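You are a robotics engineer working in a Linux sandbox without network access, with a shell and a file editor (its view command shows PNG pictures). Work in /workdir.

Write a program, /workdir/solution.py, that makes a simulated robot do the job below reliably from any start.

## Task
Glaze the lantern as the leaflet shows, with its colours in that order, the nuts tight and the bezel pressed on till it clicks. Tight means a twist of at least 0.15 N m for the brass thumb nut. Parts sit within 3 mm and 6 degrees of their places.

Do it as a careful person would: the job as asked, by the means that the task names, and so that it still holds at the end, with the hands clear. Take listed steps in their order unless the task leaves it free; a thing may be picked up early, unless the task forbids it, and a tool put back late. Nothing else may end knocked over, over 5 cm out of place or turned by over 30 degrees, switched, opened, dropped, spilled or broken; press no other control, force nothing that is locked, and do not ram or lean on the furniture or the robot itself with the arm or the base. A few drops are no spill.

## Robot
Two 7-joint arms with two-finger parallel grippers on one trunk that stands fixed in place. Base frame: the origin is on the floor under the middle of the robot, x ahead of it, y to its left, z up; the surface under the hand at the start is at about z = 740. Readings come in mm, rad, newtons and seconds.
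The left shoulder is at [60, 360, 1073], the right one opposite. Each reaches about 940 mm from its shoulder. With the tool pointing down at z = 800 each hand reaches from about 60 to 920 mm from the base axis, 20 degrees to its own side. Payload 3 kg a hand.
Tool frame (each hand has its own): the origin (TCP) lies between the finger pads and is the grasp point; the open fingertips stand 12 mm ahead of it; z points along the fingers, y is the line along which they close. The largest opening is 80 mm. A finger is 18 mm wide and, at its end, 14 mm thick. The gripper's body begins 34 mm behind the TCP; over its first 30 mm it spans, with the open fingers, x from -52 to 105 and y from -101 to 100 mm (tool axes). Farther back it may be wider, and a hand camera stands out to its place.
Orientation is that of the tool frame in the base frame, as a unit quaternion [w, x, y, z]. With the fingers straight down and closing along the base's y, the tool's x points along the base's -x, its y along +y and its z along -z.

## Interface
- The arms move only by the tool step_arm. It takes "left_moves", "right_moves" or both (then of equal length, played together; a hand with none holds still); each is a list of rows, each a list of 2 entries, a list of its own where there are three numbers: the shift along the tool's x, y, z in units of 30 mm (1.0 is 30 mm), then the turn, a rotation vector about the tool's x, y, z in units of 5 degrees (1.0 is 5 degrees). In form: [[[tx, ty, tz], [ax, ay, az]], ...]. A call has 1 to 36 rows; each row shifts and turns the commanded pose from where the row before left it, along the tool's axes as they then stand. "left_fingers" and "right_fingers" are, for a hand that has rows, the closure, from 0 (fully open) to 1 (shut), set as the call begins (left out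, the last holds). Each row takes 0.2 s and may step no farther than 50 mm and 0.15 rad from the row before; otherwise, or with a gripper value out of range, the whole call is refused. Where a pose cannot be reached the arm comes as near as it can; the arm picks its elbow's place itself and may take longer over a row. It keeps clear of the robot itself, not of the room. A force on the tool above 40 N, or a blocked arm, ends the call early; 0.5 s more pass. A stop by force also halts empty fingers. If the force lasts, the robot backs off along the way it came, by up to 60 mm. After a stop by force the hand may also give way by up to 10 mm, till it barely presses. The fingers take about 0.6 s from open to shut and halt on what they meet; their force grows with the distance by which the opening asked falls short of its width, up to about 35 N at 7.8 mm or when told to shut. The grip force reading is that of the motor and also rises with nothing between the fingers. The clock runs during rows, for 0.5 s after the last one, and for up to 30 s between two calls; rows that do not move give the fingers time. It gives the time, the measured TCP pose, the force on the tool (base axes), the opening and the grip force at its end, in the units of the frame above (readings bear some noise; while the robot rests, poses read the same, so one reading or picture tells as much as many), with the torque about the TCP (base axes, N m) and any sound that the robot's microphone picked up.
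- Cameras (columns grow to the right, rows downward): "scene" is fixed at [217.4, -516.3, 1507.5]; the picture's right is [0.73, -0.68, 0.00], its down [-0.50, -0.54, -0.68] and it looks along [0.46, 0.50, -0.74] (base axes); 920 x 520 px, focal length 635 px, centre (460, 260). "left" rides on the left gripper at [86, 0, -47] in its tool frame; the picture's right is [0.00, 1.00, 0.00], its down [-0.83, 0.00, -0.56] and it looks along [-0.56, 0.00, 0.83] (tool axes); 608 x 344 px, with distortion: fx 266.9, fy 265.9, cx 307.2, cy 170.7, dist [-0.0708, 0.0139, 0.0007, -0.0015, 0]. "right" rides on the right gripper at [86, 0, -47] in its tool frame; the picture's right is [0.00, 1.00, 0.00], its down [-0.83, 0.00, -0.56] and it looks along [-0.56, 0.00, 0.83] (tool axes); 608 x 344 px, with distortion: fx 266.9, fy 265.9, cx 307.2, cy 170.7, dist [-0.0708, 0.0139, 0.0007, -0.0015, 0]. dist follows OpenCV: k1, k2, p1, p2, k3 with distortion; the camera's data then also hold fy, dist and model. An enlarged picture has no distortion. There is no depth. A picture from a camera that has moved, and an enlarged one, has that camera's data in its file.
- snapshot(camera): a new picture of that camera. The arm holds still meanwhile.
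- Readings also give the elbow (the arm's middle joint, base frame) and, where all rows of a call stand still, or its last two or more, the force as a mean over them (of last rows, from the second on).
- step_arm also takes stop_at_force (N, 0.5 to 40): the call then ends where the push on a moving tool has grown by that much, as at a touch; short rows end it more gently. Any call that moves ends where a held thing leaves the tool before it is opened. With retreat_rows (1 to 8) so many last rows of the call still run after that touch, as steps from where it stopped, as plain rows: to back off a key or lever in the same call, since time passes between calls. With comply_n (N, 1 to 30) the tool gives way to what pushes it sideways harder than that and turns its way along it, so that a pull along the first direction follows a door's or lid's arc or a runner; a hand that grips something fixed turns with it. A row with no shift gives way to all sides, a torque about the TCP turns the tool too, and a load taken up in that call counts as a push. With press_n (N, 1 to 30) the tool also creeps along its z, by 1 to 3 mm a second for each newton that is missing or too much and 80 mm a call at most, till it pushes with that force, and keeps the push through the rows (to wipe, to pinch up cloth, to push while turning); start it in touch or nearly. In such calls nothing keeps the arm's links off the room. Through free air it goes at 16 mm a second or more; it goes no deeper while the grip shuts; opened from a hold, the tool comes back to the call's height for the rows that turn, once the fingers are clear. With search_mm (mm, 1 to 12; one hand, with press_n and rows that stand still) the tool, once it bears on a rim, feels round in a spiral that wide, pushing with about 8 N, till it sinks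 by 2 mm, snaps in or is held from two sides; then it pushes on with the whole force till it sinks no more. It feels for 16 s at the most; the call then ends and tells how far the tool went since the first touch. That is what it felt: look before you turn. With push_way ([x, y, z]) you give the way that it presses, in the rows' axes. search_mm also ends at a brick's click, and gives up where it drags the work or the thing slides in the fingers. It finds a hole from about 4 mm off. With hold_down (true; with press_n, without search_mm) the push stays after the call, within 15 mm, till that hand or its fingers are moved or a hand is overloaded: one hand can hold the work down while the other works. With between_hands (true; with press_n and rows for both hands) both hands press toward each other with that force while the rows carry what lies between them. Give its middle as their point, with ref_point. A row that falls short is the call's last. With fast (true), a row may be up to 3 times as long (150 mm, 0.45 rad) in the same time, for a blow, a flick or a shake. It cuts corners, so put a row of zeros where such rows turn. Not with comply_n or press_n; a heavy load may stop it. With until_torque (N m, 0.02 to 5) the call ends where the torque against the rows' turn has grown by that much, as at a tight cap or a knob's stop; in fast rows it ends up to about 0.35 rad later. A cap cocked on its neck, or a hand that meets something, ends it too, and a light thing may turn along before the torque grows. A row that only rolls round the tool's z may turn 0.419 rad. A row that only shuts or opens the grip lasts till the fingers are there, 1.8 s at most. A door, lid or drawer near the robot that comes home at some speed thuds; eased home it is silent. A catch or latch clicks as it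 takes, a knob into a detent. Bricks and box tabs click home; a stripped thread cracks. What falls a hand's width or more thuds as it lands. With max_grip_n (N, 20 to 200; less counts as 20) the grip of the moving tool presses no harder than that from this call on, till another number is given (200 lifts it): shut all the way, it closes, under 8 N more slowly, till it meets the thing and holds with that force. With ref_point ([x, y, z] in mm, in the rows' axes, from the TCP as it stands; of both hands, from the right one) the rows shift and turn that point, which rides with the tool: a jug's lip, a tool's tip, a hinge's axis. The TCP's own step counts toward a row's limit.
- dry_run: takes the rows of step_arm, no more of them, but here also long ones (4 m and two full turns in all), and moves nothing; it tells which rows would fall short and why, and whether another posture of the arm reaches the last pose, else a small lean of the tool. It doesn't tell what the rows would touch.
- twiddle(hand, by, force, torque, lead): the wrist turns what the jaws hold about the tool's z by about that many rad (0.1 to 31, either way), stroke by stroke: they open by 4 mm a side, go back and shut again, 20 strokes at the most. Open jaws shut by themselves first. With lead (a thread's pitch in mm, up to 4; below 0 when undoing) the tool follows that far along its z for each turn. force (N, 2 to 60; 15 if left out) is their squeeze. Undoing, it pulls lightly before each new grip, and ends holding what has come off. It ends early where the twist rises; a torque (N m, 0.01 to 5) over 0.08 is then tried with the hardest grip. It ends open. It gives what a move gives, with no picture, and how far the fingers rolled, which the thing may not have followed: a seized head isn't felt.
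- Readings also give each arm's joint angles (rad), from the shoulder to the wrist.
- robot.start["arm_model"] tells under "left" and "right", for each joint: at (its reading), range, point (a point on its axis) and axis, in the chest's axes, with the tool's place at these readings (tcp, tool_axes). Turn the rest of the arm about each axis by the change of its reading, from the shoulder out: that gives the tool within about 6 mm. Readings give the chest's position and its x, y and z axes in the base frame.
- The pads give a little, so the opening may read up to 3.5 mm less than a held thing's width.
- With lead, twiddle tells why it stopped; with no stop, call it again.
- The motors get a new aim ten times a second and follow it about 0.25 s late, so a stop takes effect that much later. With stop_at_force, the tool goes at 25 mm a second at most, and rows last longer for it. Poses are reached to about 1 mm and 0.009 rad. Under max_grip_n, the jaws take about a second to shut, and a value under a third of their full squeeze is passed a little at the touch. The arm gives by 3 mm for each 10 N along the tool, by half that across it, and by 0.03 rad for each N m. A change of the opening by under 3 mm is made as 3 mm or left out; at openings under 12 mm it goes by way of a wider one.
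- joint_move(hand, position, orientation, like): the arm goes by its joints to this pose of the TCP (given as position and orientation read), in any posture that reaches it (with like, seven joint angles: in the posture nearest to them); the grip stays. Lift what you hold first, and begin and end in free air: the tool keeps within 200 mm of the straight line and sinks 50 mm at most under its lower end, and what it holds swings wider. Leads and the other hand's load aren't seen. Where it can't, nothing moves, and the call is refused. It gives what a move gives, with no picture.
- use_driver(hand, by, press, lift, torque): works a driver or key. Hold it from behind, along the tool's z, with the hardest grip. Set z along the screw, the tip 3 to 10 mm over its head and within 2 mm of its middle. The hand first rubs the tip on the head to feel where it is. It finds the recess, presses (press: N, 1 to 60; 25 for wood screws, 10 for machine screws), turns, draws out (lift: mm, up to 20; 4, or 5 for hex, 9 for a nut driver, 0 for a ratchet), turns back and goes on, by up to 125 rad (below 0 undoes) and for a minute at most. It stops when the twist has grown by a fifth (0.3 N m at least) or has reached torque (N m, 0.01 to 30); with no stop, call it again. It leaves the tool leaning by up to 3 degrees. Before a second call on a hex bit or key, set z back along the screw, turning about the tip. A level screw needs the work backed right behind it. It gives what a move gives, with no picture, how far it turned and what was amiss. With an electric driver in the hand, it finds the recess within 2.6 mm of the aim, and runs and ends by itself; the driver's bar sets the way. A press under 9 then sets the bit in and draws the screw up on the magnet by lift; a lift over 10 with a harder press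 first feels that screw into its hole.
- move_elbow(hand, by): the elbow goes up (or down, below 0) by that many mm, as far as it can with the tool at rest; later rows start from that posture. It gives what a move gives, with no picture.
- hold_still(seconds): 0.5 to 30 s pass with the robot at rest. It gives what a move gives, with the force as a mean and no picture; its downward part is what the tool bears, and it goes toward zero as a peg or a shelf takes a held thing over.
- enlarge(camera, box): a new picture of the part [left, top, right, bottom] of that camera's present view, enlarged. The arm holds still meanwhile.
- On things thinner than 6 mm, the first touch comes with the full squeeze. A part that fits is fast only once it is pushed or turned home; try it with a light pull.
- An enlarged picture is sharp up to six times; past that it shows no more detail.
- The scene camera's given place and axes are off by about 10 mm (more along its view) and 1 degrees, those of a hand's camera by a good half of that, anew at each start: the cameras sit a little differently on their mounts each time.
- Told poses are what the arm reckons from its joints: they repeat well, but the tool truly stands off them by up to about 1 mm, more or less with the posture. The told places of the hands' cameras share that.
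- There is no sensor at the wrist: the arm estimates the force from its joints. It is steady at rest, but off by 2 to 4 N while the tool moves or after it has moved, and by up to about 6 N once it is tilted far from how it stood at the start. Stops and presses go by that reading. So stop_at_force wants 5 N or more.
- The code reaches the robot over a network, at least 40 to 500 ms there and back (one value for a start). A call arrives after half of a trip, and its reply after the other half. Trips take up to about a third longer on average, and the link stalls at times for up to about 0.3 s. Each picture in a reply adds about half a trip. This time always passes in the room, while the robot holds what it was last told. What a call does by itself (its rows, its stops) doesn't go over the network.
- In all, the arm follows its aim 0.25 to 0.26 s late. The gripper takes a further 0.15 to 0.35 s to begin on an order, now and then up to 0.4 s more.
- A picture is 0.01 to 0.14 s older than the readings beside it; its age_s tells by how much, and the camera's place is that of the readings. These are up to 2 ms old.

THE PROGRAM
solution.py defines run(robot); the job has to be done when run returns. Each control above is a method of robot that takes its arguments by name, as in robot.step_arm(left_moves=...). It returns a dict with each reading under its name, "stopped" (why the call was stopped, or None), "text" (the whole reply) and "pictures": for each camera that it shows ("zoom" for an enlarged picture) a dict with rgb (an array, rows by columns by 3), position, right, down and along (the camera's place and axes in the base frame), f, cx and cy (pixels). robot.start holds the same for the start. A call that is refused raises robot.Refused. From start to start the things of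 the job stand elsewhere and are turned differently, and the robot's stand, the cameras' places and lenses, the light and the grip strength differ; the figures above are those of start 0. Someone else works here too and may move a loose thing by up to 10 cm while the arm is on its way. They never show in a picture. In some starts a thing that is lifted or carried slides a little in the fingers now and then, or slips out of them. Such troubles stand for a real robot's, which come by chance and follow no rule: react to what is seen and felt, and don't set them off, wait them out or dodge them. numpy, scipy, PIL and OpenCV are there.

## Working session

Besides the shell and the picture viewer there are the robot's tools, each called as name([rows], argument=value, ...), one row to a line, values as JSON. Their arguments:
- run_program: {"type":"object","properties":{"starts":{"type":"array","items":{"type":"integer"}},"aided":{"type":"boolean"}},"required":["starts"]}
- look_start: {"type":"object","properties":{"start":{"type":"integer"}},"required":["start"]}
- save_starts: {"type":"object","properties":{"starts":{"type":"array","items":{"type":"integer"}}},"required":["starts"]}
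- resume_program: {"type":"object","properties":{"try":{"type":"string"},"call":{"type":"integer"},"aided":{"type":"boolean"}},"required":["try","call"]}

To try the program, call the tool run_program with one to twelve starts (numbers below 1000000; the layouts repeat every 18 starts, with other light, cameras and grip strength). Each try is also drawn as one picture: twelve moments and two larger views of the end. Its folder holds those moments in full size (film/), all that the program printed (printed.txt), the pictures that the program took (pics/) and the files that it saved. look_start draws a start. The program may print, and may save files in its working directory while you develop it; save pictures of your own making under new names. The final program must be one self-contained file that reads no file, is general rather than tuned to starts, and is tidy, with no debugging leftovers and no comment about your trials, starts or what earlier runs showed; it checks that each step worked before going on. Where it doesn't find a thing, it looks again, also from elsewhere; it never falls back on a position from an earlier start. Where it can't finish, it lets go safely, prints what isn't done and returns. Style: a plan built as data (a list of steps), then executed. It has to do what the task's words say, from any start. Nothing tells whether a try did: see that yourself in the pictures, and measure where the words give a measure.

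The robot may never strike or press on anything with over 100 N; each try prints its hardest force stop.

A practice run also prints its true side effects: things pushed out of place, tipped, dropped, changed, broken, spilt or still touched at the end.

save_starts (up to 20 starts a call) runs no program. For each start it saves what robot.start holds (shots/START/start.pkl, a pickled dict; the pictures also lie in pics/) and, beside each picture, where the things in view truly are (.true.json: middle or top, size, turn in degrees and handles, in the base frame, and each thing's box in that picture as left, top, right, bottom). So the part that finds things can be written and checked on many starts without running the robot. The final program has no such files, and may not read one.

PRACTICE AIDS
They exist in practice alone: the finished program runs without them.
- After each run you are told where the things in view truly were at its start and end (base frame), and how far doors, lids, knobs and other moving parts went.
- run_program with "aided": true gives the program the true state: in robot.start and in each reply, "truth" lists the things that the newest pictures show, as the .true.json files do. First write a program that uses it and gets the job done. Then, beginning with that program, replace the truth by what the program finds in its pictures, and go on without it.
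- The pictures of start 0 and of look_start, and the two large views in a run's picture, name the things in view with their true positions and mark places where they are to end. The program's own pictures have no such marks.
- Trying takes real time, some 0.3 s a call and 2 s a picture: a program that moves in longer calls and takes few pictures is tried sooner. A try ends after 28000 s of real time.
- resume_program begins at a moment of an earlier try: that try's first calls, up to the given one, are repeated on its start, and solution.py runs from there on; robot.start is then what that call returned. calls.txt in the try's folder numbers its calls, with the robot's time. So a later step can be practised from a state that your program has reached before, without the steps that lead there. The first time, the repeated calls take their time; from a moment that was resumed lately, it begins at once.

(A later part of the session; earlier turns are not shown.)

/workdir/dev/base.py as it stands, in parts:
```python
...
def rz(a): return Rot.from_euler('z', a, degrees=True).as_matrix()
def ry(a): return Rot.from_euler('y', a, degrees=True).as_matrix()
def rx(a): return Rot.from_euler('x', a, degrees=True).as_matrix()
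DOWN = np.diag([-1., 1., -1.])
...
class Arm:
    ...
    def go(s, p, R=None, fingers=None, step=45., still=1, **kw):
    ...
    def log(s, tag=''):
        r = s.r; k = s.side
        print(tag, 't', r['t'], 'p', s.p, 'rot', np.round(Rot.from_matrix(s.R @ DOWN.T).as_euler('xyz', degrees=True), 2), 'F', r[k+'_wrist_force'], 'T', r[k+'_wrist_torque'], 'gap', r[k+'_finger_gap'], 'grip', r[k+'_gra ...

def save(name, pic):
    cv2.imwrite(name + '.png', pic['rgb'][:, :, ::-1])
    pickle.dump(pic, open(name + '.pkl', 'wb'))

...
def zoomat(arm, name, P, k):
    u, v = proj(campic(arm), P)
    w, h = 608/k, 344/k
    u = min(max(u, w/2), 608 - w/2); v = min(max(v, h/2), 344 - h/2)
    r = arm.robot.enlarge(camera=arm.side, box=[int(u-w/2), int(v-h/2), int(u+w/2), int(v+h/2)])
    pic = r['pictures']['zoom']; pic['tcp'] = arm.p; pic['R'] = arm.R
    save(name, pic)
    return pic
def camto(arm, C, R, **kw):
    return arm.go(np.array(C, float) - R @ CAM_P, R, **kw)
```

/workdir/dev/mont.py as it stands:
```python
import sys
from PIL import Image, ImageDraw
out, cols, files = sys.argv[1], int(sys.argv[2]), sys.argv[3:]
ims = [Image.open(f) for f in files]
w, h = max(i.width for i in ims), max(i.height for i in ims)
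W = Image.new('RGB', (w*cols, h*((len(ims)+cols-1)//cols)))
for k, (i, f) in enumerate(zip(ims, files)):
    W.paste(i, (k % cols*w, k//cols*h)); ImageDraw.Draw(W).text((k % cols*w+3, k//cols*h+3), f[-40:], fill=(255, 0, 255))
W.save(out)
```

```bash
cd /workdir/runs/007_start0; cat printed.txt | cut -c1-200 | head -13; python3 ../../dev/mont.py /tmp/a.png 3 v?.png a.png d.png
```

```text
 t 4.2 p [ 780.  -100.3 1000.3] rot [-0.11  0.11 -0.  ] F [0.1, -0.5, -0.8] T [0.13, 0.05, -0.05] gap 79.9 grip 0.1 J [0.286, 0.812, 0.105, 1.033, -0.079, 1.302, 0.379] stop None
 t 5.8 p [ 699.5 -100.5  990.3] rot [ 0.34 -0.34 -0.  ] F [0.7, -2.0, -0.4] T [0.29, 0.16, 0.08] gap 79.9 grip 0.0 J [0.284, 0.508, 0.122, 1.571, -0.065, 1.061, 0.422] stop None
 t 8.0 p [740.5 -99.  998.9] rot [ 0.16  0.43 40.24] F [-1.2, -1.5, -0.7] T [0.22, -0.01, 0.08] gap 79.9 grip 0.1 J [0.209, 0.654, 0.22, 1.314, -0.143, 1.194, -0.262] stop None
 t 10.6 p [ 739.9 -140.3 1000.2] rot [-2.400e-01  8.000e-02  8.968e+01] F [-0.1, -0.6, -0.9] T [0.24, 0.16, 0.1] gap 79.9 grip 0.1 J [0.049, 0.607, 0.349, 1.415, -0.218, 1.154, -1.136] stop None
 t 15.3 p [ 739.5  -60.  1000.4] rot [  0.05  -0.1  -49.8 ] F [-0.3, -2.1, -0.3] T [0.39, 0.14, -0.02] gap 79.9 grip 0.1 J [0.436, 0.693, -0.03, 1.232, 0.019, 1.213, 1.276] stop None
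 t 17.7 p [749.8 -79.2 999.6] rot [ 2.400e-01 -8.000e-02 -8.992e+01] F [-0.1, -1.0, -1.0] T [0.02, 0.14, 0.14] gap 79.9 grip 0.0 J [0.487, 0.709, -0.148, 1.216, 0.099, 1.222, 1.909] stop None
 t 21.3 p [ 639.7 -100.3  950.2] rot [  0.  -14.7   0. ] F [1.4, 0.2, -1.0] T [-0.02, 0.17, 0.03] gap 79.9 grip 0.0 J [0.4, 0.311, 0.033, 2.056, -0.223, 0.552, 0.607] stop None
 t 22.7 p [ 700.9 -100.   950.3] rot [0.34 0.23 0.12] F [0.4, -1.2, -1.3] T [0.21, 0.18, 0.05] gap 0.0 grip 27.4 J [0.311, 0.557, 0.089, 1.592, -0.049, 0.995, 0.41] stop None
 t 26.7 p [ 707.4 -100.7  875.1] rot [-0.11 -0.23 -0.46] F [0.6, -1.4, 0.2] T [0.14, 0.18, -0.06] gap 0.0 grip 26.9 J [0.318, 0.681, 0.075, 1.593, -0.066, 0.866, 0.426] stop None
STOPPED stopped in row 14 (right hand): the force on the tool changed by as much as was asked; the commanded pose now lies on the row's line, as far along as the tool got
 t 30.1 p [ 707.8 -115.6  875.8] rot [ 0.34 -0.23  0.57] F [0.7, -1.0, -1.6] T [0.21, 0.23, -0.02] gap 0.0 grip 26.9 J [0.293, 0.661, 0.079, 1.627, -0.059, 0.85, 0.386] stop stopped in row 14 (right h
 t 31.2 p [ 708.5 -100.   873.9] rot [-0.34  0.34 -0.34] F [-0.2, -0.6, -0.7] T [0.2, 0.23, 0.02] gap 0.0 grip 26.8 J [0.319, 0.689, 0.075, 1.578, -0.066, 0.881, 0.424] stop None
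 t 32.5 p [699.8 -99.  950.3] rot [ 0.11  0.   -0.34] F [1.3, 0.3, -1.5] T [0.01, 0.16, 0.02] gap 0.0 grip 27.4 J [0.316, 0.555, 0.086, 1.597, -0.052, 0.991, 0.422] stop None
```

View /tmp/a.png

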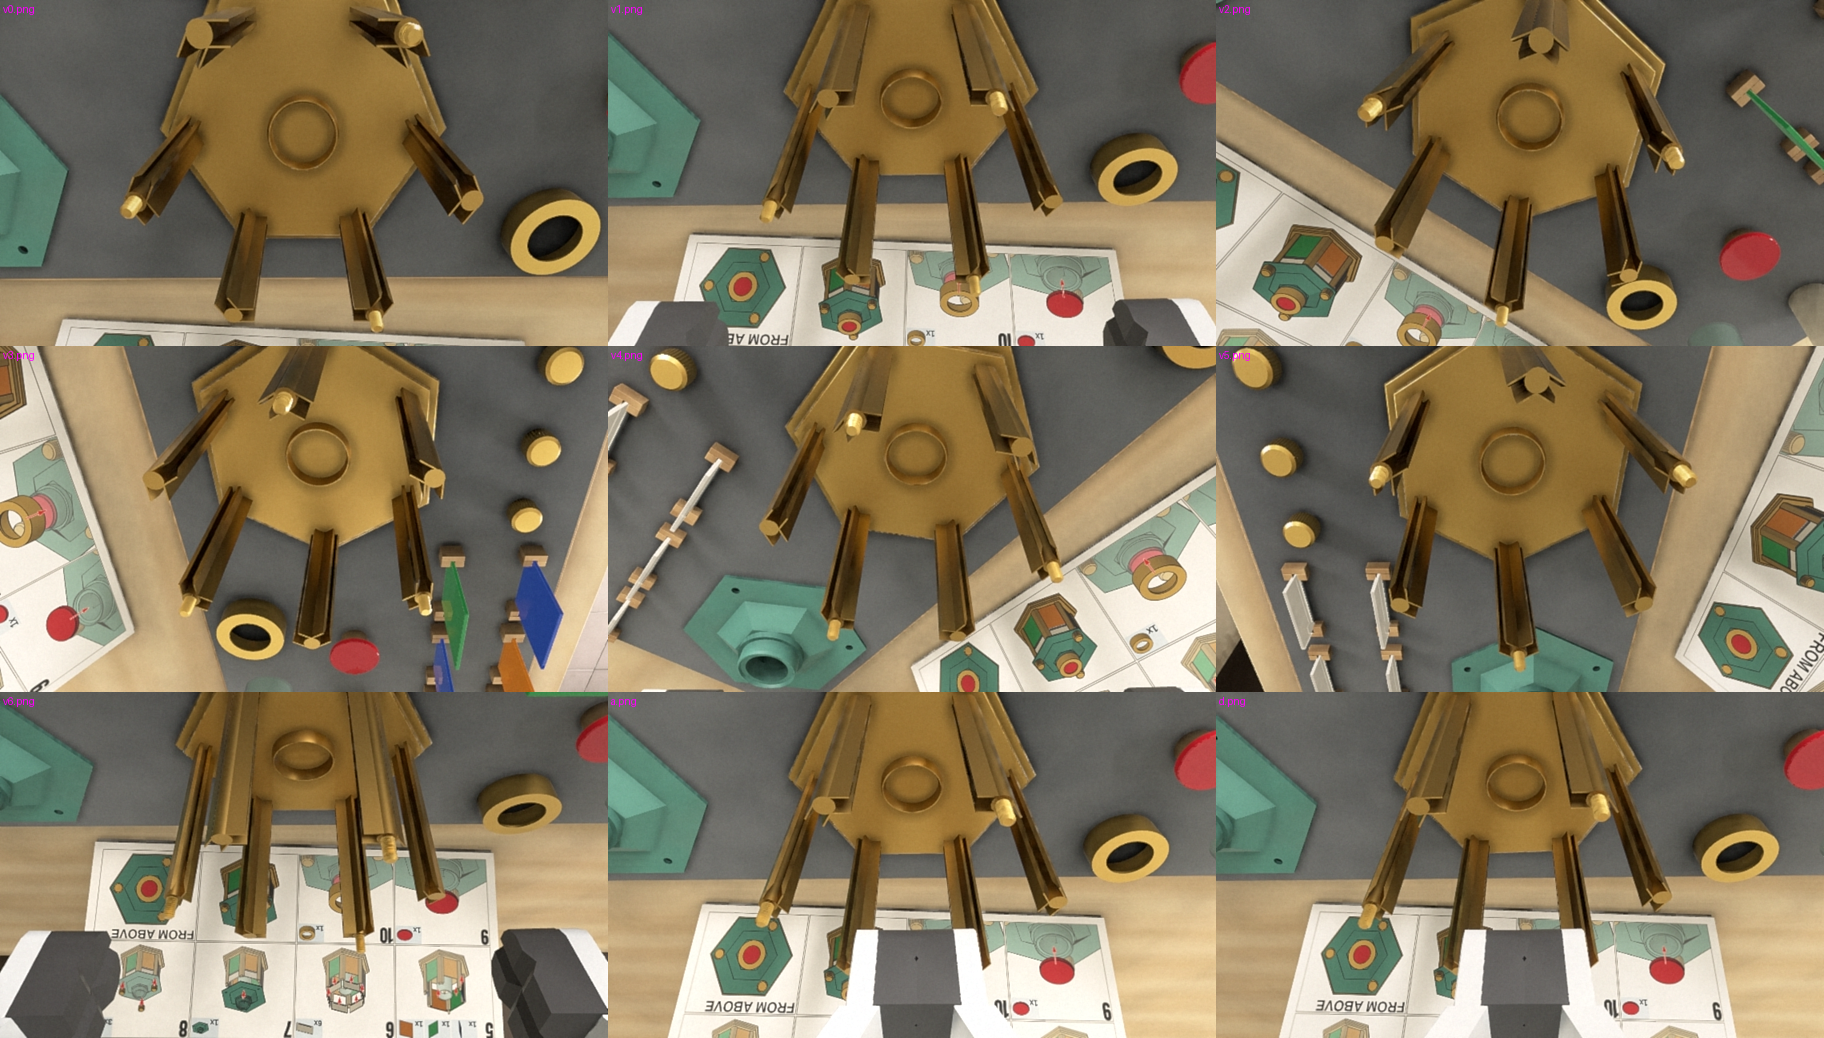

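```bash
cd /workdir; cat > dev/ba0.py <<'EOF'
import numpy as np, pickle
from scipy.optimize import least_squares
from scipy.spatial.transform import Rotation as Rot
obs = {
 0: dict(P210=(199,34), P90=(472,201), P330=(233,315), S150=(411,33), S270=(130,208), S30=(377,323), cup=(303,134), bez=(551,238)),
 1: dict(P210=(828,98), P90=(1052,201), P330=(852,279), S150=(999,108), S270=(766,217), cup=(911,101), bez=(1138,175)),
 2: dict(P210=(1541,40), P90=(1629,275), P330=(1386,243), S150=(1677,162), S270=(1369,110), S30=(1501,320), cup=(1529,119), bez=(1642,304), rou=(1750,257)),
 3: dict(P210=(434,478), P90=(312,643), P330=(154,480), S150=(426,609), S270=(283,405), S30=(186,611), cup=(317,455), bez=(250,636), rou=(355,657), n1=(564,367), n2=(544,451), n3=(527,520)),
 4: dict(P210=(770,527), P90=(1021,447), P330=(957,636), S150=(854,427), S270=(833,635), S30=(1056,576), cup=(916,456), n1=(668,373)),
 5: dict(P210=(1400,605), P90=(1537,381), P330=(1644,604), S150=(1378,481), S270=(1519,666), S30=(1688,479), cup=(1513,463), n3=(1253,369), n2=(1278,461), n1=(1299,533)),
 6: dict(P210=(225,840), P90=(432,895), S150=(391,858), cup=(303,759), bez=(522,812)),
}
pics = {k: pickle.load(open(f'runs/007_start0/v{k}.pkl', 'rb')) for k in obs}
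names = sorted({n for o in obs.values() for n in o})
def proj(pic, P, c):
    C = np.array([pic['right'], pic['down'], pic['along']])
    d = C @ (P - pic['position'])
    d = Rot.from_rotvec(c[3:]).apply(d - c[:3])
    return np.array([pic['cx'] + pic['f']*d[0]/d[2], pic['cy'] + pic['f']*d[1]/d[2]])
def res(x):
    out = []
    for k, o in obs.items():
        for n, uv in o.items():
            i = names.index(n)
            out += list(proj(pics[k], x[6+3*i:9+3*i], x[:6]) - (np.array(uv) - [608*(k%3), 346*(k//3)]) - .5)
    return np.r_[out, x[:3]/5, x[3:6]/.01]
x = np.r_[np.zeros(6), np.tile([770, -100, 850.], len(names))]
s = least_squares(res, x, loss='soft_l1')
print(s.x[:3], np.degrees(s.x[3:6]), np.sqrt(np.mean(s.fun**2)))
for i, n in enumerate(names): print(n, s.x[6+3*i:9+3*i].round(1))
EOF
python3 dev/ba0.py
```

```text
[-0.5770472   1.54932352  3.4439741 ] [-0.30979241  0.03075043 -0.37294522] 0.795313926296213
P210 [ 710.  -134.6  880.4]
P330 [ 830.6 -135.   880.7]
P90 [770.8 -30.3 880.4]
S150 [710.  -64.6 889.1]
S270 [ 769.8 -169.7  889. ]
S30 [830.9 -65.1 888.8]
bez [845.1  78.5 778.2]
cup [ 771.2 -100.1  782.4]
n1 [ 620.  -153.9  778.7]
n2 [619.8 -99.1 778.1]
n3 [620.3 -43.8 778.2]
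rou [750.6 100.3 785.3]
```

```bash
cd /workdir; cat > dev/e6.py <<'EOF'
def run(robot):
    L, Rr = Arm(robot, 'left'), Arm(robot, 'right')
    Rr.go([560, -160, 1020], DOWN, still=2)
    camto(L, [560, 200, 1060], rz(-90) @ ry(-56) @ DOWN, still=2); L.log()
    def shot(n, k=2, dz=50):
        pic = zoomat(L, n, Rr.p + [0, 0, dz], k); pic['other'] = (Rr.p, Rr.R); save(n, pic)
    shot('side', 1.8); shot('sidez', 4, 20); shot('sidew', 1, 100)
    Rr.go([560, -160, 1020], rz(90) @ DOWN, still=2); Rr.log()
    shot('back', 1.8); shot('backz', 4, 20)
    Rr.go([560, -160, 1020], rz(90) @ DOWN, still=5, fingers=1); Rr.log()
    shot('backc', 5, 15)
    Rr.go([560, -160, 1020], rz(-90) @ DOWN, still=2, fingers=0.5); Rr.log()
    shot('front', 1.8); shot('frontz', 4, 20)
    Rr.go([560, -160, 1020], rz(0) @ DOWN, still=2, fingers=0.5); Rr.log()
    Rr.go([560, -160, 1040], rx(80) @ DOWN, still=2, fingers=0.5); Rr.log()
    shot('below', 1.8, 0)
EOF
cat dev/base.py dev/e6.py > solution.py
```

```text
(no output)
```

run_program(starts=[0])

```text
start 0: the program ran to its end; ended at 22 s after 16 calls; force stops 0; side effects: none; picture: runs/008_start0/film.png
truly, at the start (base frame, mm): battery candle middle [750.0, 200.0, 805.0], turned 0.0 degrees; glass chimney middle [842.0, 180.0, 807.0], turned 0.0 degrees; orange lantern pane middle [670.0, 205.0, 795.0], turned -90.0 degrees; leaded frieze middle [670.0, -405.0, 775.0], turned -90.0 degrees; green lantern pane middle [670.0, 25.0, 795.0], turned -90.0 degrees; leaded frieze middle [670.0, -225.0, 775.0], turned -90.0 degrees; blue lantern pane middle [670.0, 115.0, 795.0], turned -90.0 degrees; leaded frieze middle [670.0, -315.0, 775.0], turned -90.0 degrees; orange lantern pane middle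 [605.0, 115.0, 795.0], turned -90.0 degrees; leaded frieze middle [605.0, -315.0, 775.0], turned -90.0 degrees; green lantern pane middle [605.0, 205.0, 795.0], turned -90.0 degrees; leaded frieze middle [605.0, -405.0, 775.0], turned -90.0 degrees; blue lantern pane middle [605.0, 25.0, 795.0], turned -90.0 degrees; leaded frieze middle [605.0, -225.0, 775.0], turned -90.0 degrees; lantern roof middle [798.0, -345.0, 779.0], turned -90.0 degrees; red glass roundel middle [750.0, 100.0, 780.0], turned 0.0 degrees
truly, at the end (base frame, mm): battery candle middle [750.0, 200.0, 805.0], turned 0.0 degrees; glass chimney middle [842.0, 180.0, 807.0], turned 0.0 degrees; orange lantern pane middle [670.0, 205.0, 795.0], turned -90.0 degrees; leaded frieze middle [670.0, -405.0, 775.0], turned -90.0 degrees; green lantern pane middle [670.0, 25.0, 795.0], turned -90.0 degrees; leaded frieze middle [670.0, -225.0, 775.0], turned -90.0 degrees; blue lantern pane middle [670.0, 115.0, 795.0], turned -90.0 degrees; leaded frieze middle [670.0, -315.0, 775.0], turned -90.0 degrees; orange lantern pane middle [605.0, 115.0, 795.0], turned -90.0 degrees; leaded frieze middle [605.0, -315.0, 775.0], turned -90.0 degrees; green lantern pane middle [605.0, 205.0, 795.0], turned -90.0 degrees; leaded frieze middle [605.0, -405.0, 775.0], turned -90.0 degrees; blue lantern pane middle [605.0, 25.0, 795.0], turned -90.0 degrees; leaded frieze middle [605.0, -225.0, 775.0], turned -90.0 degrees; lantern roof middle [798.0, -345.0, 779.0], turned -90.0 degrees; red glass roundel middle [750.0, 100.0, 780.0], turned 0.0 degrees
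 t 5.0 p [ 559.6  113.2 1105. ] rot [  0.25 -55.81 -90.13] F [-2.2, -2.3, 0.4] T [0.23, -0.01, 0.2] gap 79.9 grip 0.2 J [0.574, -0.065, -0.342, 2.218, 1.127, 1.068, -1.974] stop None
 t 9.0 p [ 559.8 -160.2 1019.9] rot [-0.16 -0.16 89.92] F [0.5, -1.8, -1.3] T [0.33, 0.08, 0.05] gap 79.9 grip 0.1 J [0.216, 0.026, 0.164, 2.176, -0.003, 0.935, -1.187] stop None
 t 11.2 p [ 560.5 -159.6 1020. ] rot [8.00e-02 8.00e-02 9.04e+01] F [-0.1, -1.3, -1.4] T [0.26, 0.16, 0.17] gap 0.0 grip 27.1 J [0.218, 0.031, 0.164, 2.169, -0.007, 0.942, -1.19] stop None
 t 19.2 p [ 559.9 -159.8 1020.3] rot [  0.16   0.49 -90.32] F [-0.3, -0.5, -1.1] T [0.1, 0.11, -0.01] gap 39.9 grip 0.0 J [-0.99, 1.168, 1.749, 2.079, -1.131, 1.513, -3.592] stop None
 t 20.8 p [ 559.7 -159.4 1020. ] rot [ 2.000e-02  3.200e-01 -8.149e+01] F [-0.5, 0.1, -0.6] T [0.0, 0.2, 0.03] gap 39.9 grip 0.1 J [-0.813, 1.724, 1.991, 2.053, -1.513, 2.007, -3.641] stop None
 t 21.6 p [ 559.1 -158.9 1019.9] rot [  0.52   0.45 -81.56] F [0.7, -0.8, -1.7] T [0.11, 0.09, 0.03] gap 39.9 grip 0.1 J [-0.817, 1.724, 1.99, 2.059, -1.517, 2.002, -3.639] stop None
```

```bash
cd /workdir/runs/008_start0; python3 ../../dev/mont.py /tmp/a.png 3 side.png sidez.png sidew.png back.png backz.png backc.png front.png frontz.png below.png; python3 - <<'EOF'
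import pickle, numpy as np, cv2
# overlay a 10 mm grid in the tool's middle plane
def proj(pic, P):
    d = np.array(P, float) - pic['position']
    return int((pic['cx'] + pic['f']*(d @ pic['right'])/(d @ pic['along']))*2), int((pic['cy'] + pic['f']*(d @ pic['down'])/(d @ pic['along']))*2)
out=[]
for n,ax in (('side',0),('back',1),('sidez',0),('backc',1)):
    pic=pickle.load(open(n+'.pkl','rb')); p,R=pic['other']
    im=cv2.resize(pic['rgb'][:,:,::-1],None,fx=2,fy=2,interpolation=cv2.INTER_CUBIC)
    for a in range(-120,131,10):
        for z in range(-160,21,10):
            v=np.zeros(3); v[ax]=a; v[2]=z
            cv2.circle(im,proj(pic,p+R@v),3 if a%50==0 and z%50==0 else 1,(0,0,255) if a or z else (0,255,0),-1)
    out.append(im[::-1,::-1][:680])
cv2.imwrite('/tmp/b.png',np.vstack([np.hstack(out[:2]),np.hstack(out[2:])]))
EOF
```

```text
(no output)
```

View /tmp/a.png

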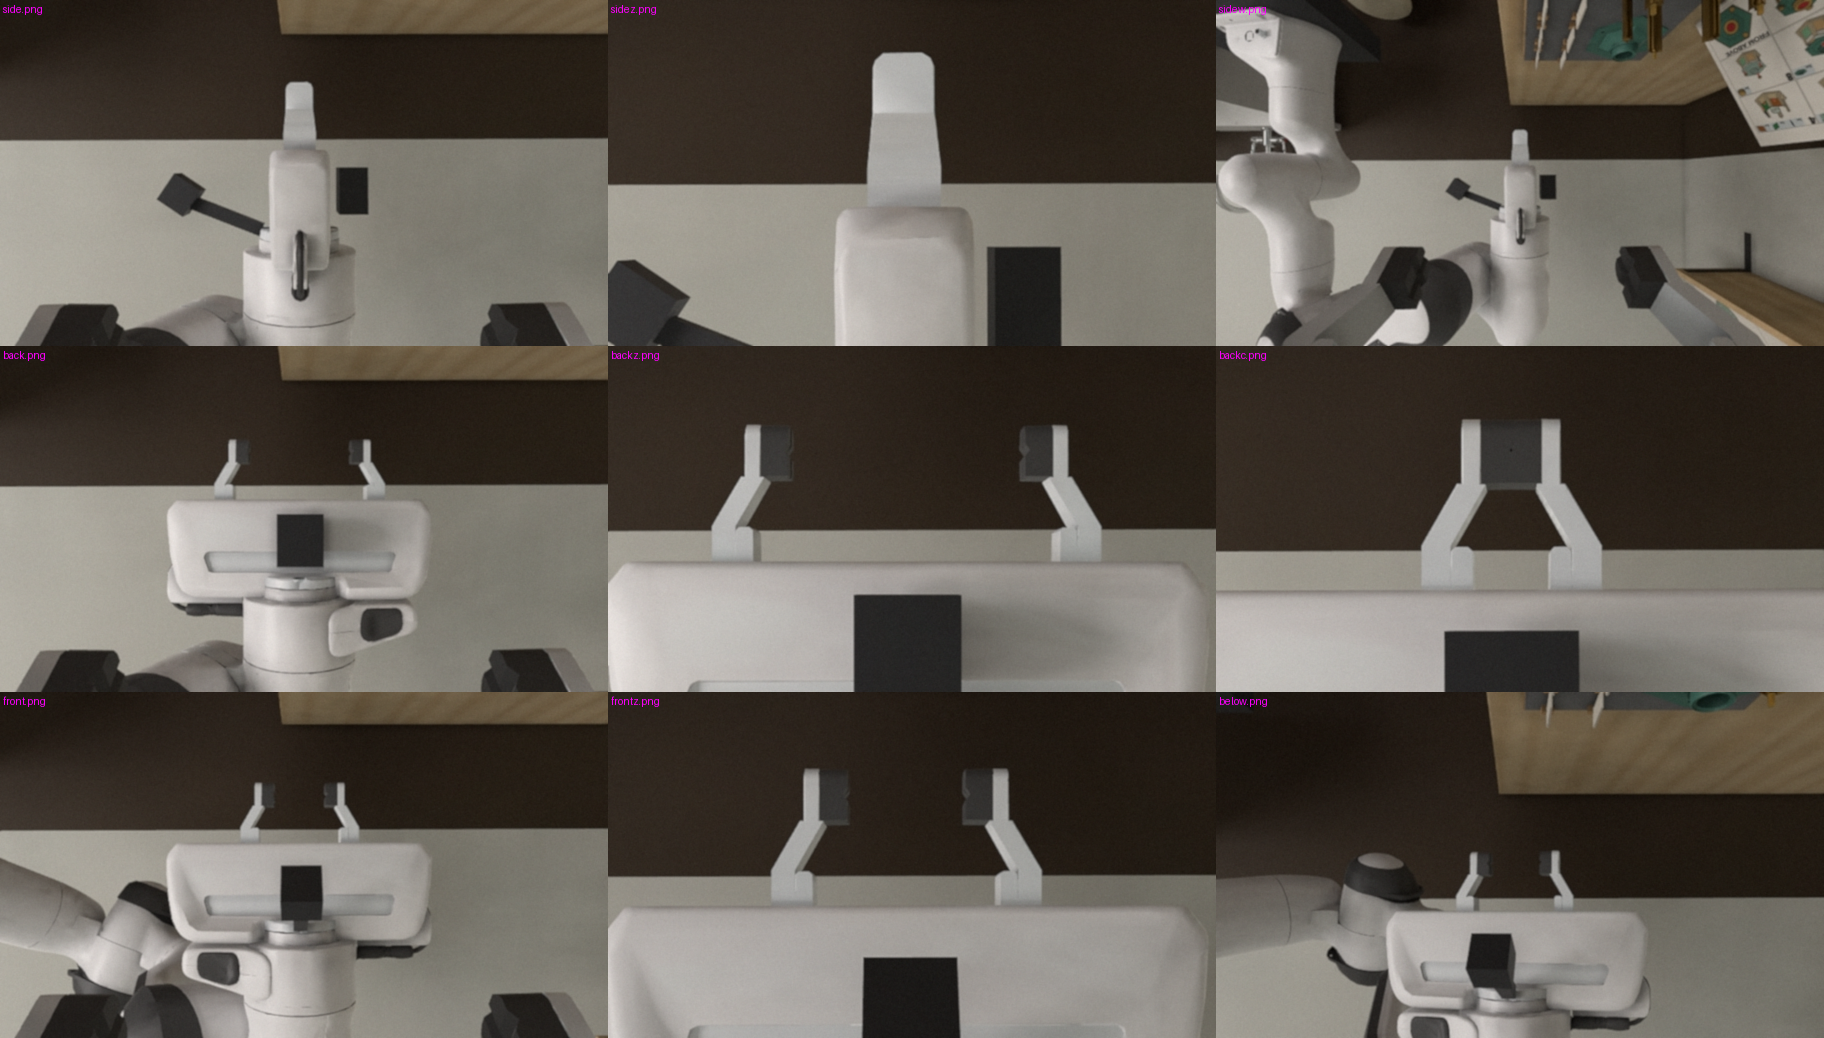

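View /tmp/b.png

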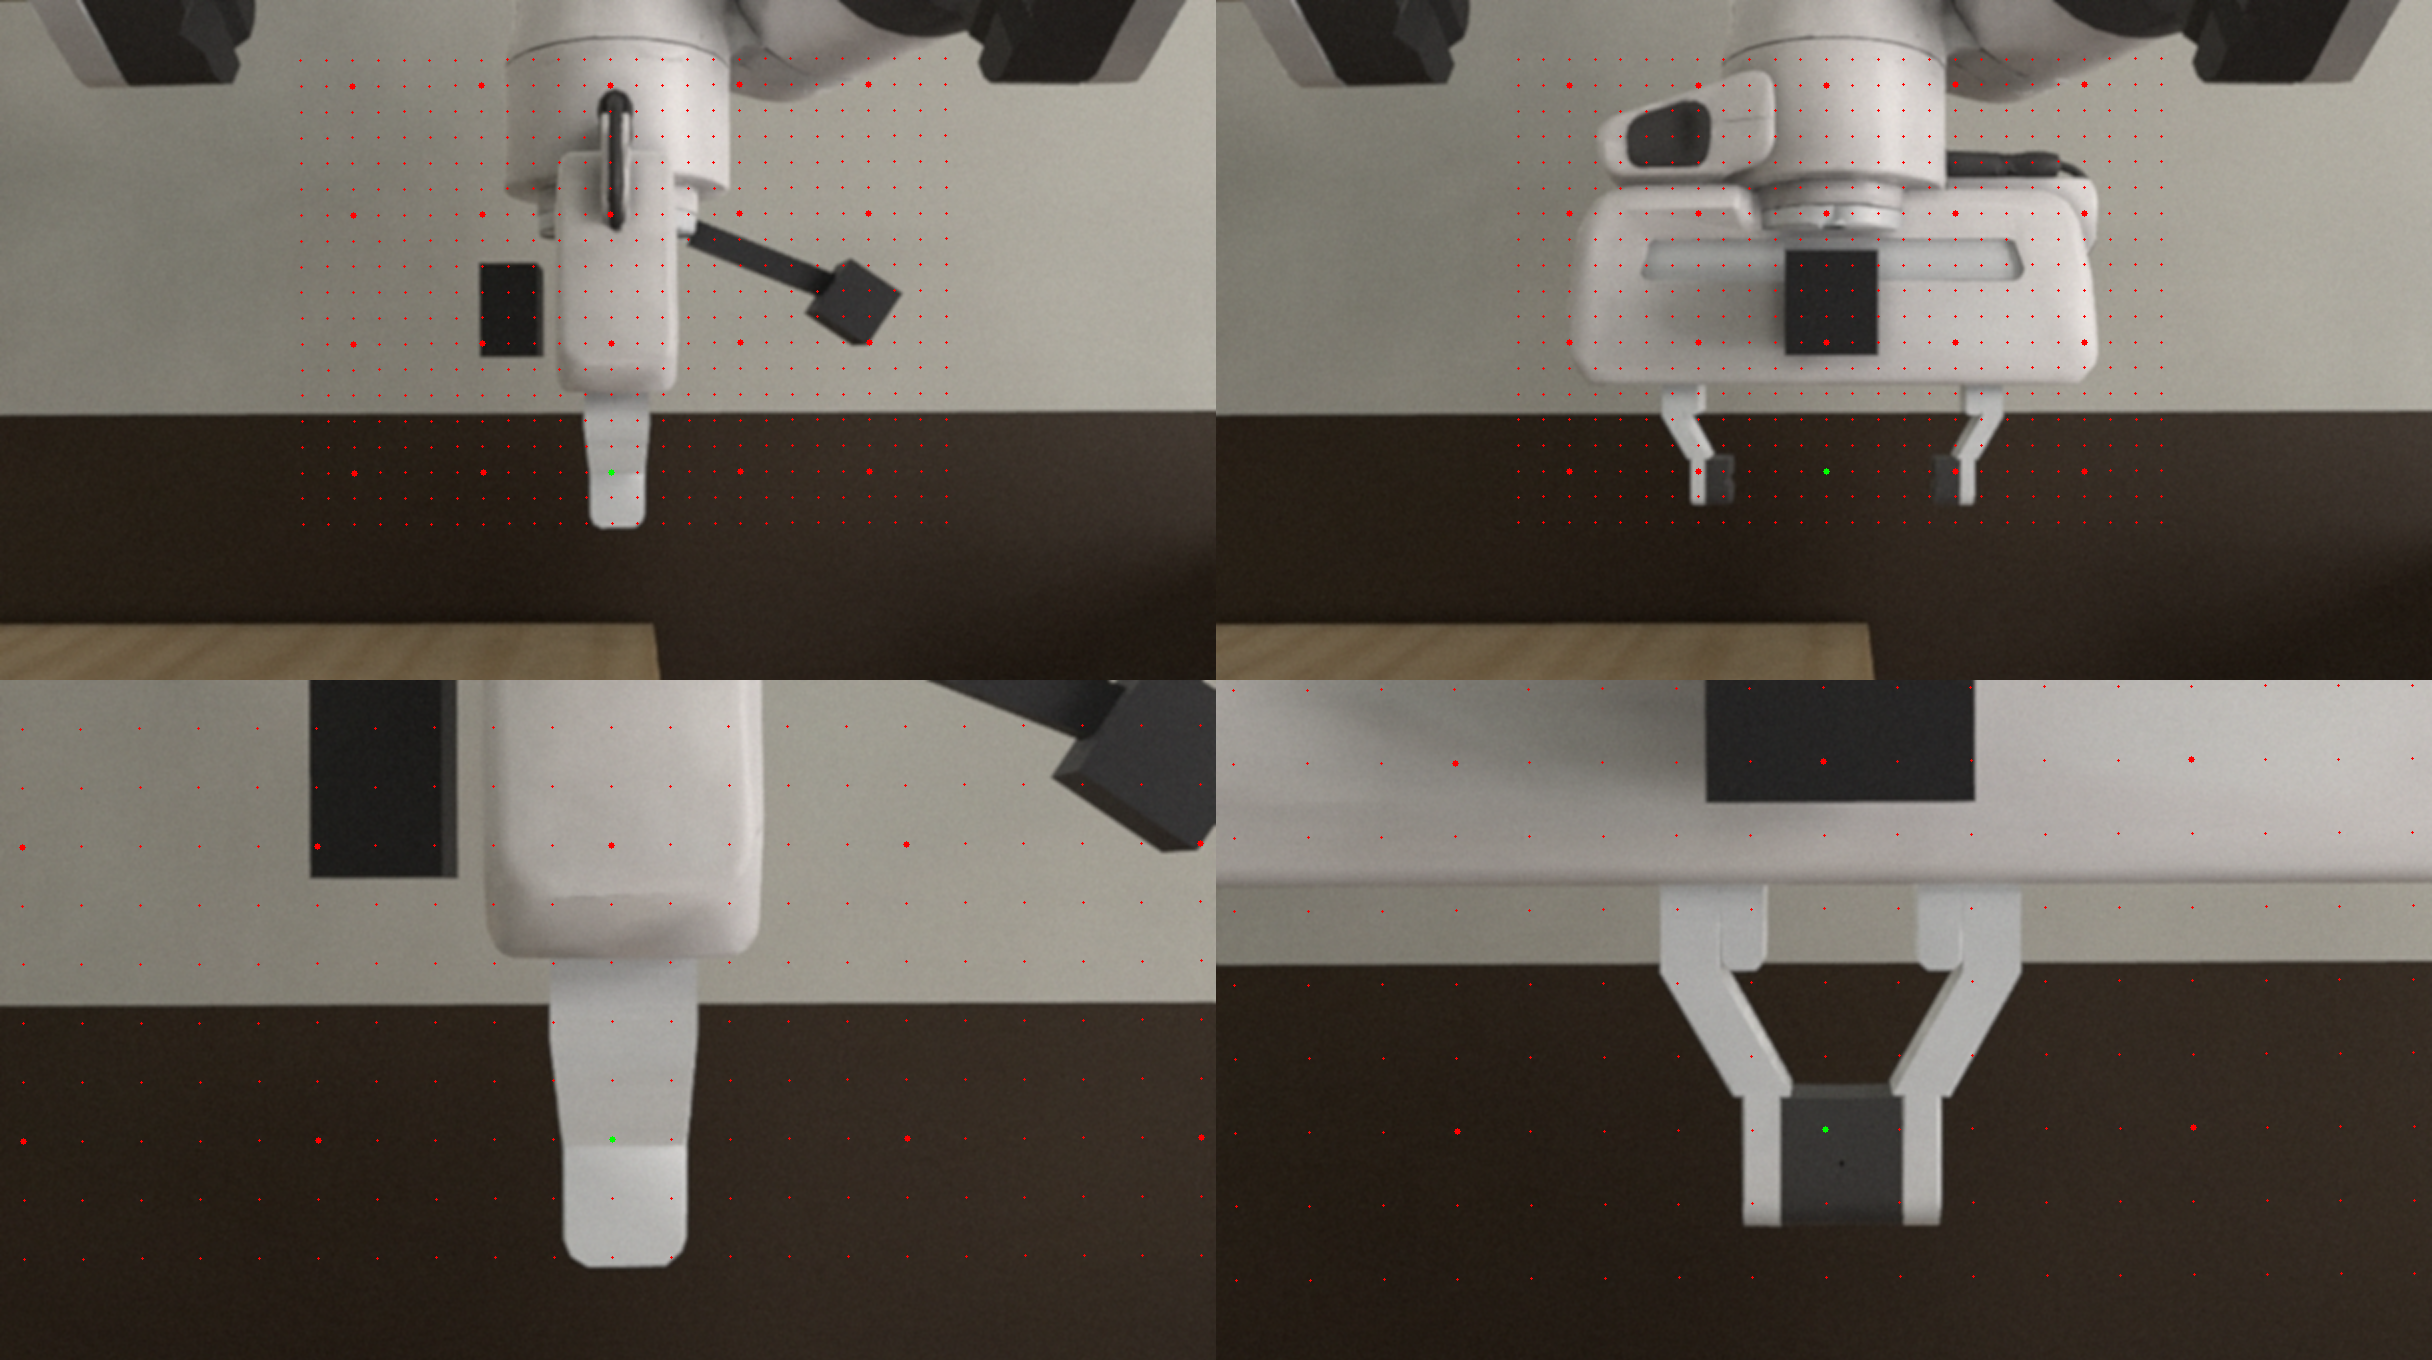

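```bash
cd /workdir; cat > dev/core0.py <<'EOF'
import numpy as np, cv2, pickle, time
from scipy.spatial.transform import Rotation
def rot(v): return Rotation.from_rotvec(v).as_matrix()
def rotvec(R): return Rotation.from_matrix(R).as_rotvec()
def rz(d): return rot([0, 0, np.radians(d)])
def ry(d): return rot([0, np.radians(d), 0])
def rx(d): return rot([np.radians(d), 0, 0])
DOWN = np.diag([-1., 1., -1.])
UP = np.array([0, 0, 1.])
def attitude(yaw, tilt=0.): return rz(yaw) @ ry(-tilt) @ DOWN
def wrap(a): return (a + 180) % 360 - 180
STILL = [[0, 0, 0], [0, 0, 0]]
LENS = np.array([86., 0, -47]); SIGHT = np.array([-.56, 0, .83])
class Arm:
    def __init__(s, robot, side):
        s.robot, s.side = robot, side
        s.shoulder = np.array(robot.start['arm_model'][side]['point'][0]) + robot.start['chest position']
        s.read(robot.start); s.aim = (s.p, s.R)
        pic = robot.start['pictures'][side]
        s.lens = {k: v for k, v in pic.items() if k != 'rgb'}
        s.mount = (s.R.T @ (pic['position'] - s.p), s.R.T @ np.array([pic['right'], pic['down'], pic['along']]).T)
    def read(s, r):
        s.r = r; k = s.side
        s.p = np.array(r[k + '_position'], float); q = r[k + '_orientation']
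        s.R = Rotation.from_quat([*q[1:], q[0]]).as_matrix()
        s.gap = r[k + '_finger_gap']; s.F = np.array(r[k + '_wrist_force']); s.T = np.array(r[k + '_wrist_torque'])
        return r
    def bearing(s, p): return np.degrees(np.arctan2(p[1] - s.shoulder[1], p[0] - s.shoulder[0]))
    def stretch(s, p, R):
        v = R.T @ (p - s.shoulder)
        return np.hypot(np.hypot(v[0], v[1]) - 88, v[2] - 207)
    def yaw(s, p, R):
        mid = s.bearing(p) + 45
        return mid + wrap(np.degrees(np.arctan2(-R[0, 1], R[1, 1])) - mid)
    def line(s, a, b, step):
        (p, R), (q, Q) = a, b
        y0, y1 = s.yaw(p, R), s.yaw(q, Q)
        T = rz(-y0) @ R; w = rotvec(T.T @ rz(-y1) @ Q)
        n = int(np.ceil(max(1e-6, np.linalg.norm(q - p) / step, (np.linalg.norm(w) + np.radians(abs(y1 - y0))) / .14)))
        return [(p + (q - p) * t, rz(y0 + (y1 - y0) * t) @ T @ rot(w * t)) for t in np.arange(1, n + 1) / n]
    def go(s, p, R=None, gap=None, step=45., still=1, wait=0, **kw):
        R = s.aim[1] if R is None else R
        way = [s.aim] * wait + s.line(s.aim, (np.array(p, float), R), step)
        way += way[-1:] * still
        return s.play(way, gap, **kw)
    def play(s, way, gap=None, **kw):
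        while way:
            rows = []; a = s.aim
            for b in way[:36]:
                rows.append([list(a[1].T @ (b[0] - a[0]) / 30), list(np.degrees(rotvec(a[1].T @ b[1])) / 5)]); a = b
            way = way[36:]
            args = {s.side + '_moves': rows}
            if gap is not None: args[s.side + '_fingers'] = 1 - gap / 80
            r = s.read(s.robot.step_arm(**args, **kw))
            s.aim = a
            if r['stopped'] or np.linalg.norm(s.p - a[0]) > 4:
                s.aim = (s.p, s.R)
                if not r['stopped']: print('SHORT', a[0], s.p, r['text'].split('\n')[-1])
                break
        return r
    def settle(s, p, R, tol=.35, tries=4):
        for i in range(tries):
            e = p - s.p; w = rotvec(R @ s.R.T)
            if np.linalg.norm(e) < tol and np.linalg.norm(w) < .006: return
            s.go(s.aim[0] + .7 * e, rot(.7 * w) @ s.aim[1], still=0)
    def zoom(s, pts, name=None, margin=8):
        c, C = s.p + s.R @ s.mount[0], s.R @ s.mount[1]
        d = (np.atleast_2d(pts) - c) @ C
        L = s.lens
        uv = cv2.projectPoints(d, np.zeros(3), np.zeros(3), np.array([[L['f'], 0, L['cx']], [0, L['fy'], L['cy']], [0, 0, 1]]), L['dist'])[0][:, 0]
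        lo = np.maximum(uv.min(0) - margin, 0); hi = np.minimum(uv.max(0) + margin, [608, 344])
        return s.box([int(lo[0]), int(lo[1]), int(hi[0]), int(hi[1])], name)
    def box(s, box, name=None):
        pic = s.robot.enlarge(camera=s.side, box=box)['pictures']['zoom']
        pic.update(p=s.p, R=s.R, gap=s.gap, side=s.side, box=box, q=s.r[s.side + '_joint angles'])
        if name: pickle.dump(pic, open(name + '.pkl', 'wb')); cv2.imwrite(name + '.png', pic['rgb'][:, :, ::-1])
        return pic
    def view(s, P, yaw, tilt, dist, low=930):
        R = attitude(yaw, tilt)
        p = np.array(P, float) - R @ (LENS + dist * SIGHT)
        p[2] = max(p[2], low)
        back = s.shoulder - p; back[2] = 0; back /= np.linalg.norm(back)
        while s.stretch(p, R) > 700: p = p + 3 * back
        return p, R
    def log(s, tag=''):
        r = s.r; k = s.side
        print(tag, 't', r['t'], 'p', s.p, 'err', (s.p - s.aim[0]).round(1), np.degrees(rotvec(s.R @ s.aim[1].T)).round(1), 'F', r[k+'_wrist_force'], 'T', r[k+'_wrist_torque'], 'gap', r[k+'_finger_gap'], 'grip', r[k+'_grasp_force'], 'J', r[k+'_joint angles'], 'stop', (r['stopped'] or '')[:90], [l for l in r['text'].split('\n') if 'sound' in l or 'heard' in l])
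def ring(c, r, n=12):
    a = np.arange(n) * 2 * np.pi / n
    return np.array(c) + r * np.c_[np.cos(a), np.sin(a), 0 * a]
def truth_frame(robot):
    t = [t for t in robot.start['truth'] if t['name'] == 'lantern roof'][0]
    return np.array([t['centre'][0] - 28, t['centre'][1] + 245, 760.])
EOF
cat > dev/e7.py <<'EOF'
def run(robot):
    L, Rr = Arm(robot, 'left'), Arm(robot, 'right')
    F = truth_frame(robot); print(F)
    L.go([450, 430, 1050], attitude(0))
    Rr.go([620, -120, 1100], attitude(0)); Rr.log()
    Rr.box([0, 0, 608, 344], 'survey')
    Rr.box([0, 0, 304, 344], 'surveyR'); Rr.box([304, 0, 608, 344], 'surveyL')
    top = F + [0, 0, 120]
    pts = np.r_[ring(top, 82), ring(top + [0, 0, 12], 82)]
    for arm, views in ((Rr, ((0, 0), (-70, 0), (0, 25), (70, 0), (125, -15), (180, -25), (180, -5))), (L, ((0, 0), (-60, 0), (0, 30), (60, 0), (125, -20), (180, -35)))):
        for k, (yaw, tilt) in enumerate(views):
            p, R = arm.view(top, arm.bearing(F) + yaw, tilt, 190, 960)
            arm.go(p, R, still=2); arm.log(f'{arm.side}{k}')
            try: arm.zoom(pts, f'{arm.side}{k}')
            except Exception as e: print('no pic', e)
        arm.go([450, np.sign(arm.shoulder[1]) * 430, 1050], attitude(0)); arm.log()
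        arm.box([0, 172, 608, 344], f'{arm.side}fingers')
    for k, b in enumerate(([250, 100, 350, 200], [280, 50, 330, 250], [200, 100, 400, 150], [290, 160, 320, 180])):
        print(b, {k: (v.shape if k == 'rgb' else v) for k, v in L.box(b, f'box{k}').items() if k in ('rgb', 'f', 'cx', 'cy')})
EOF
cat dev/core0.py dev/e7.py > solution.py
```

```text
(no output)
```

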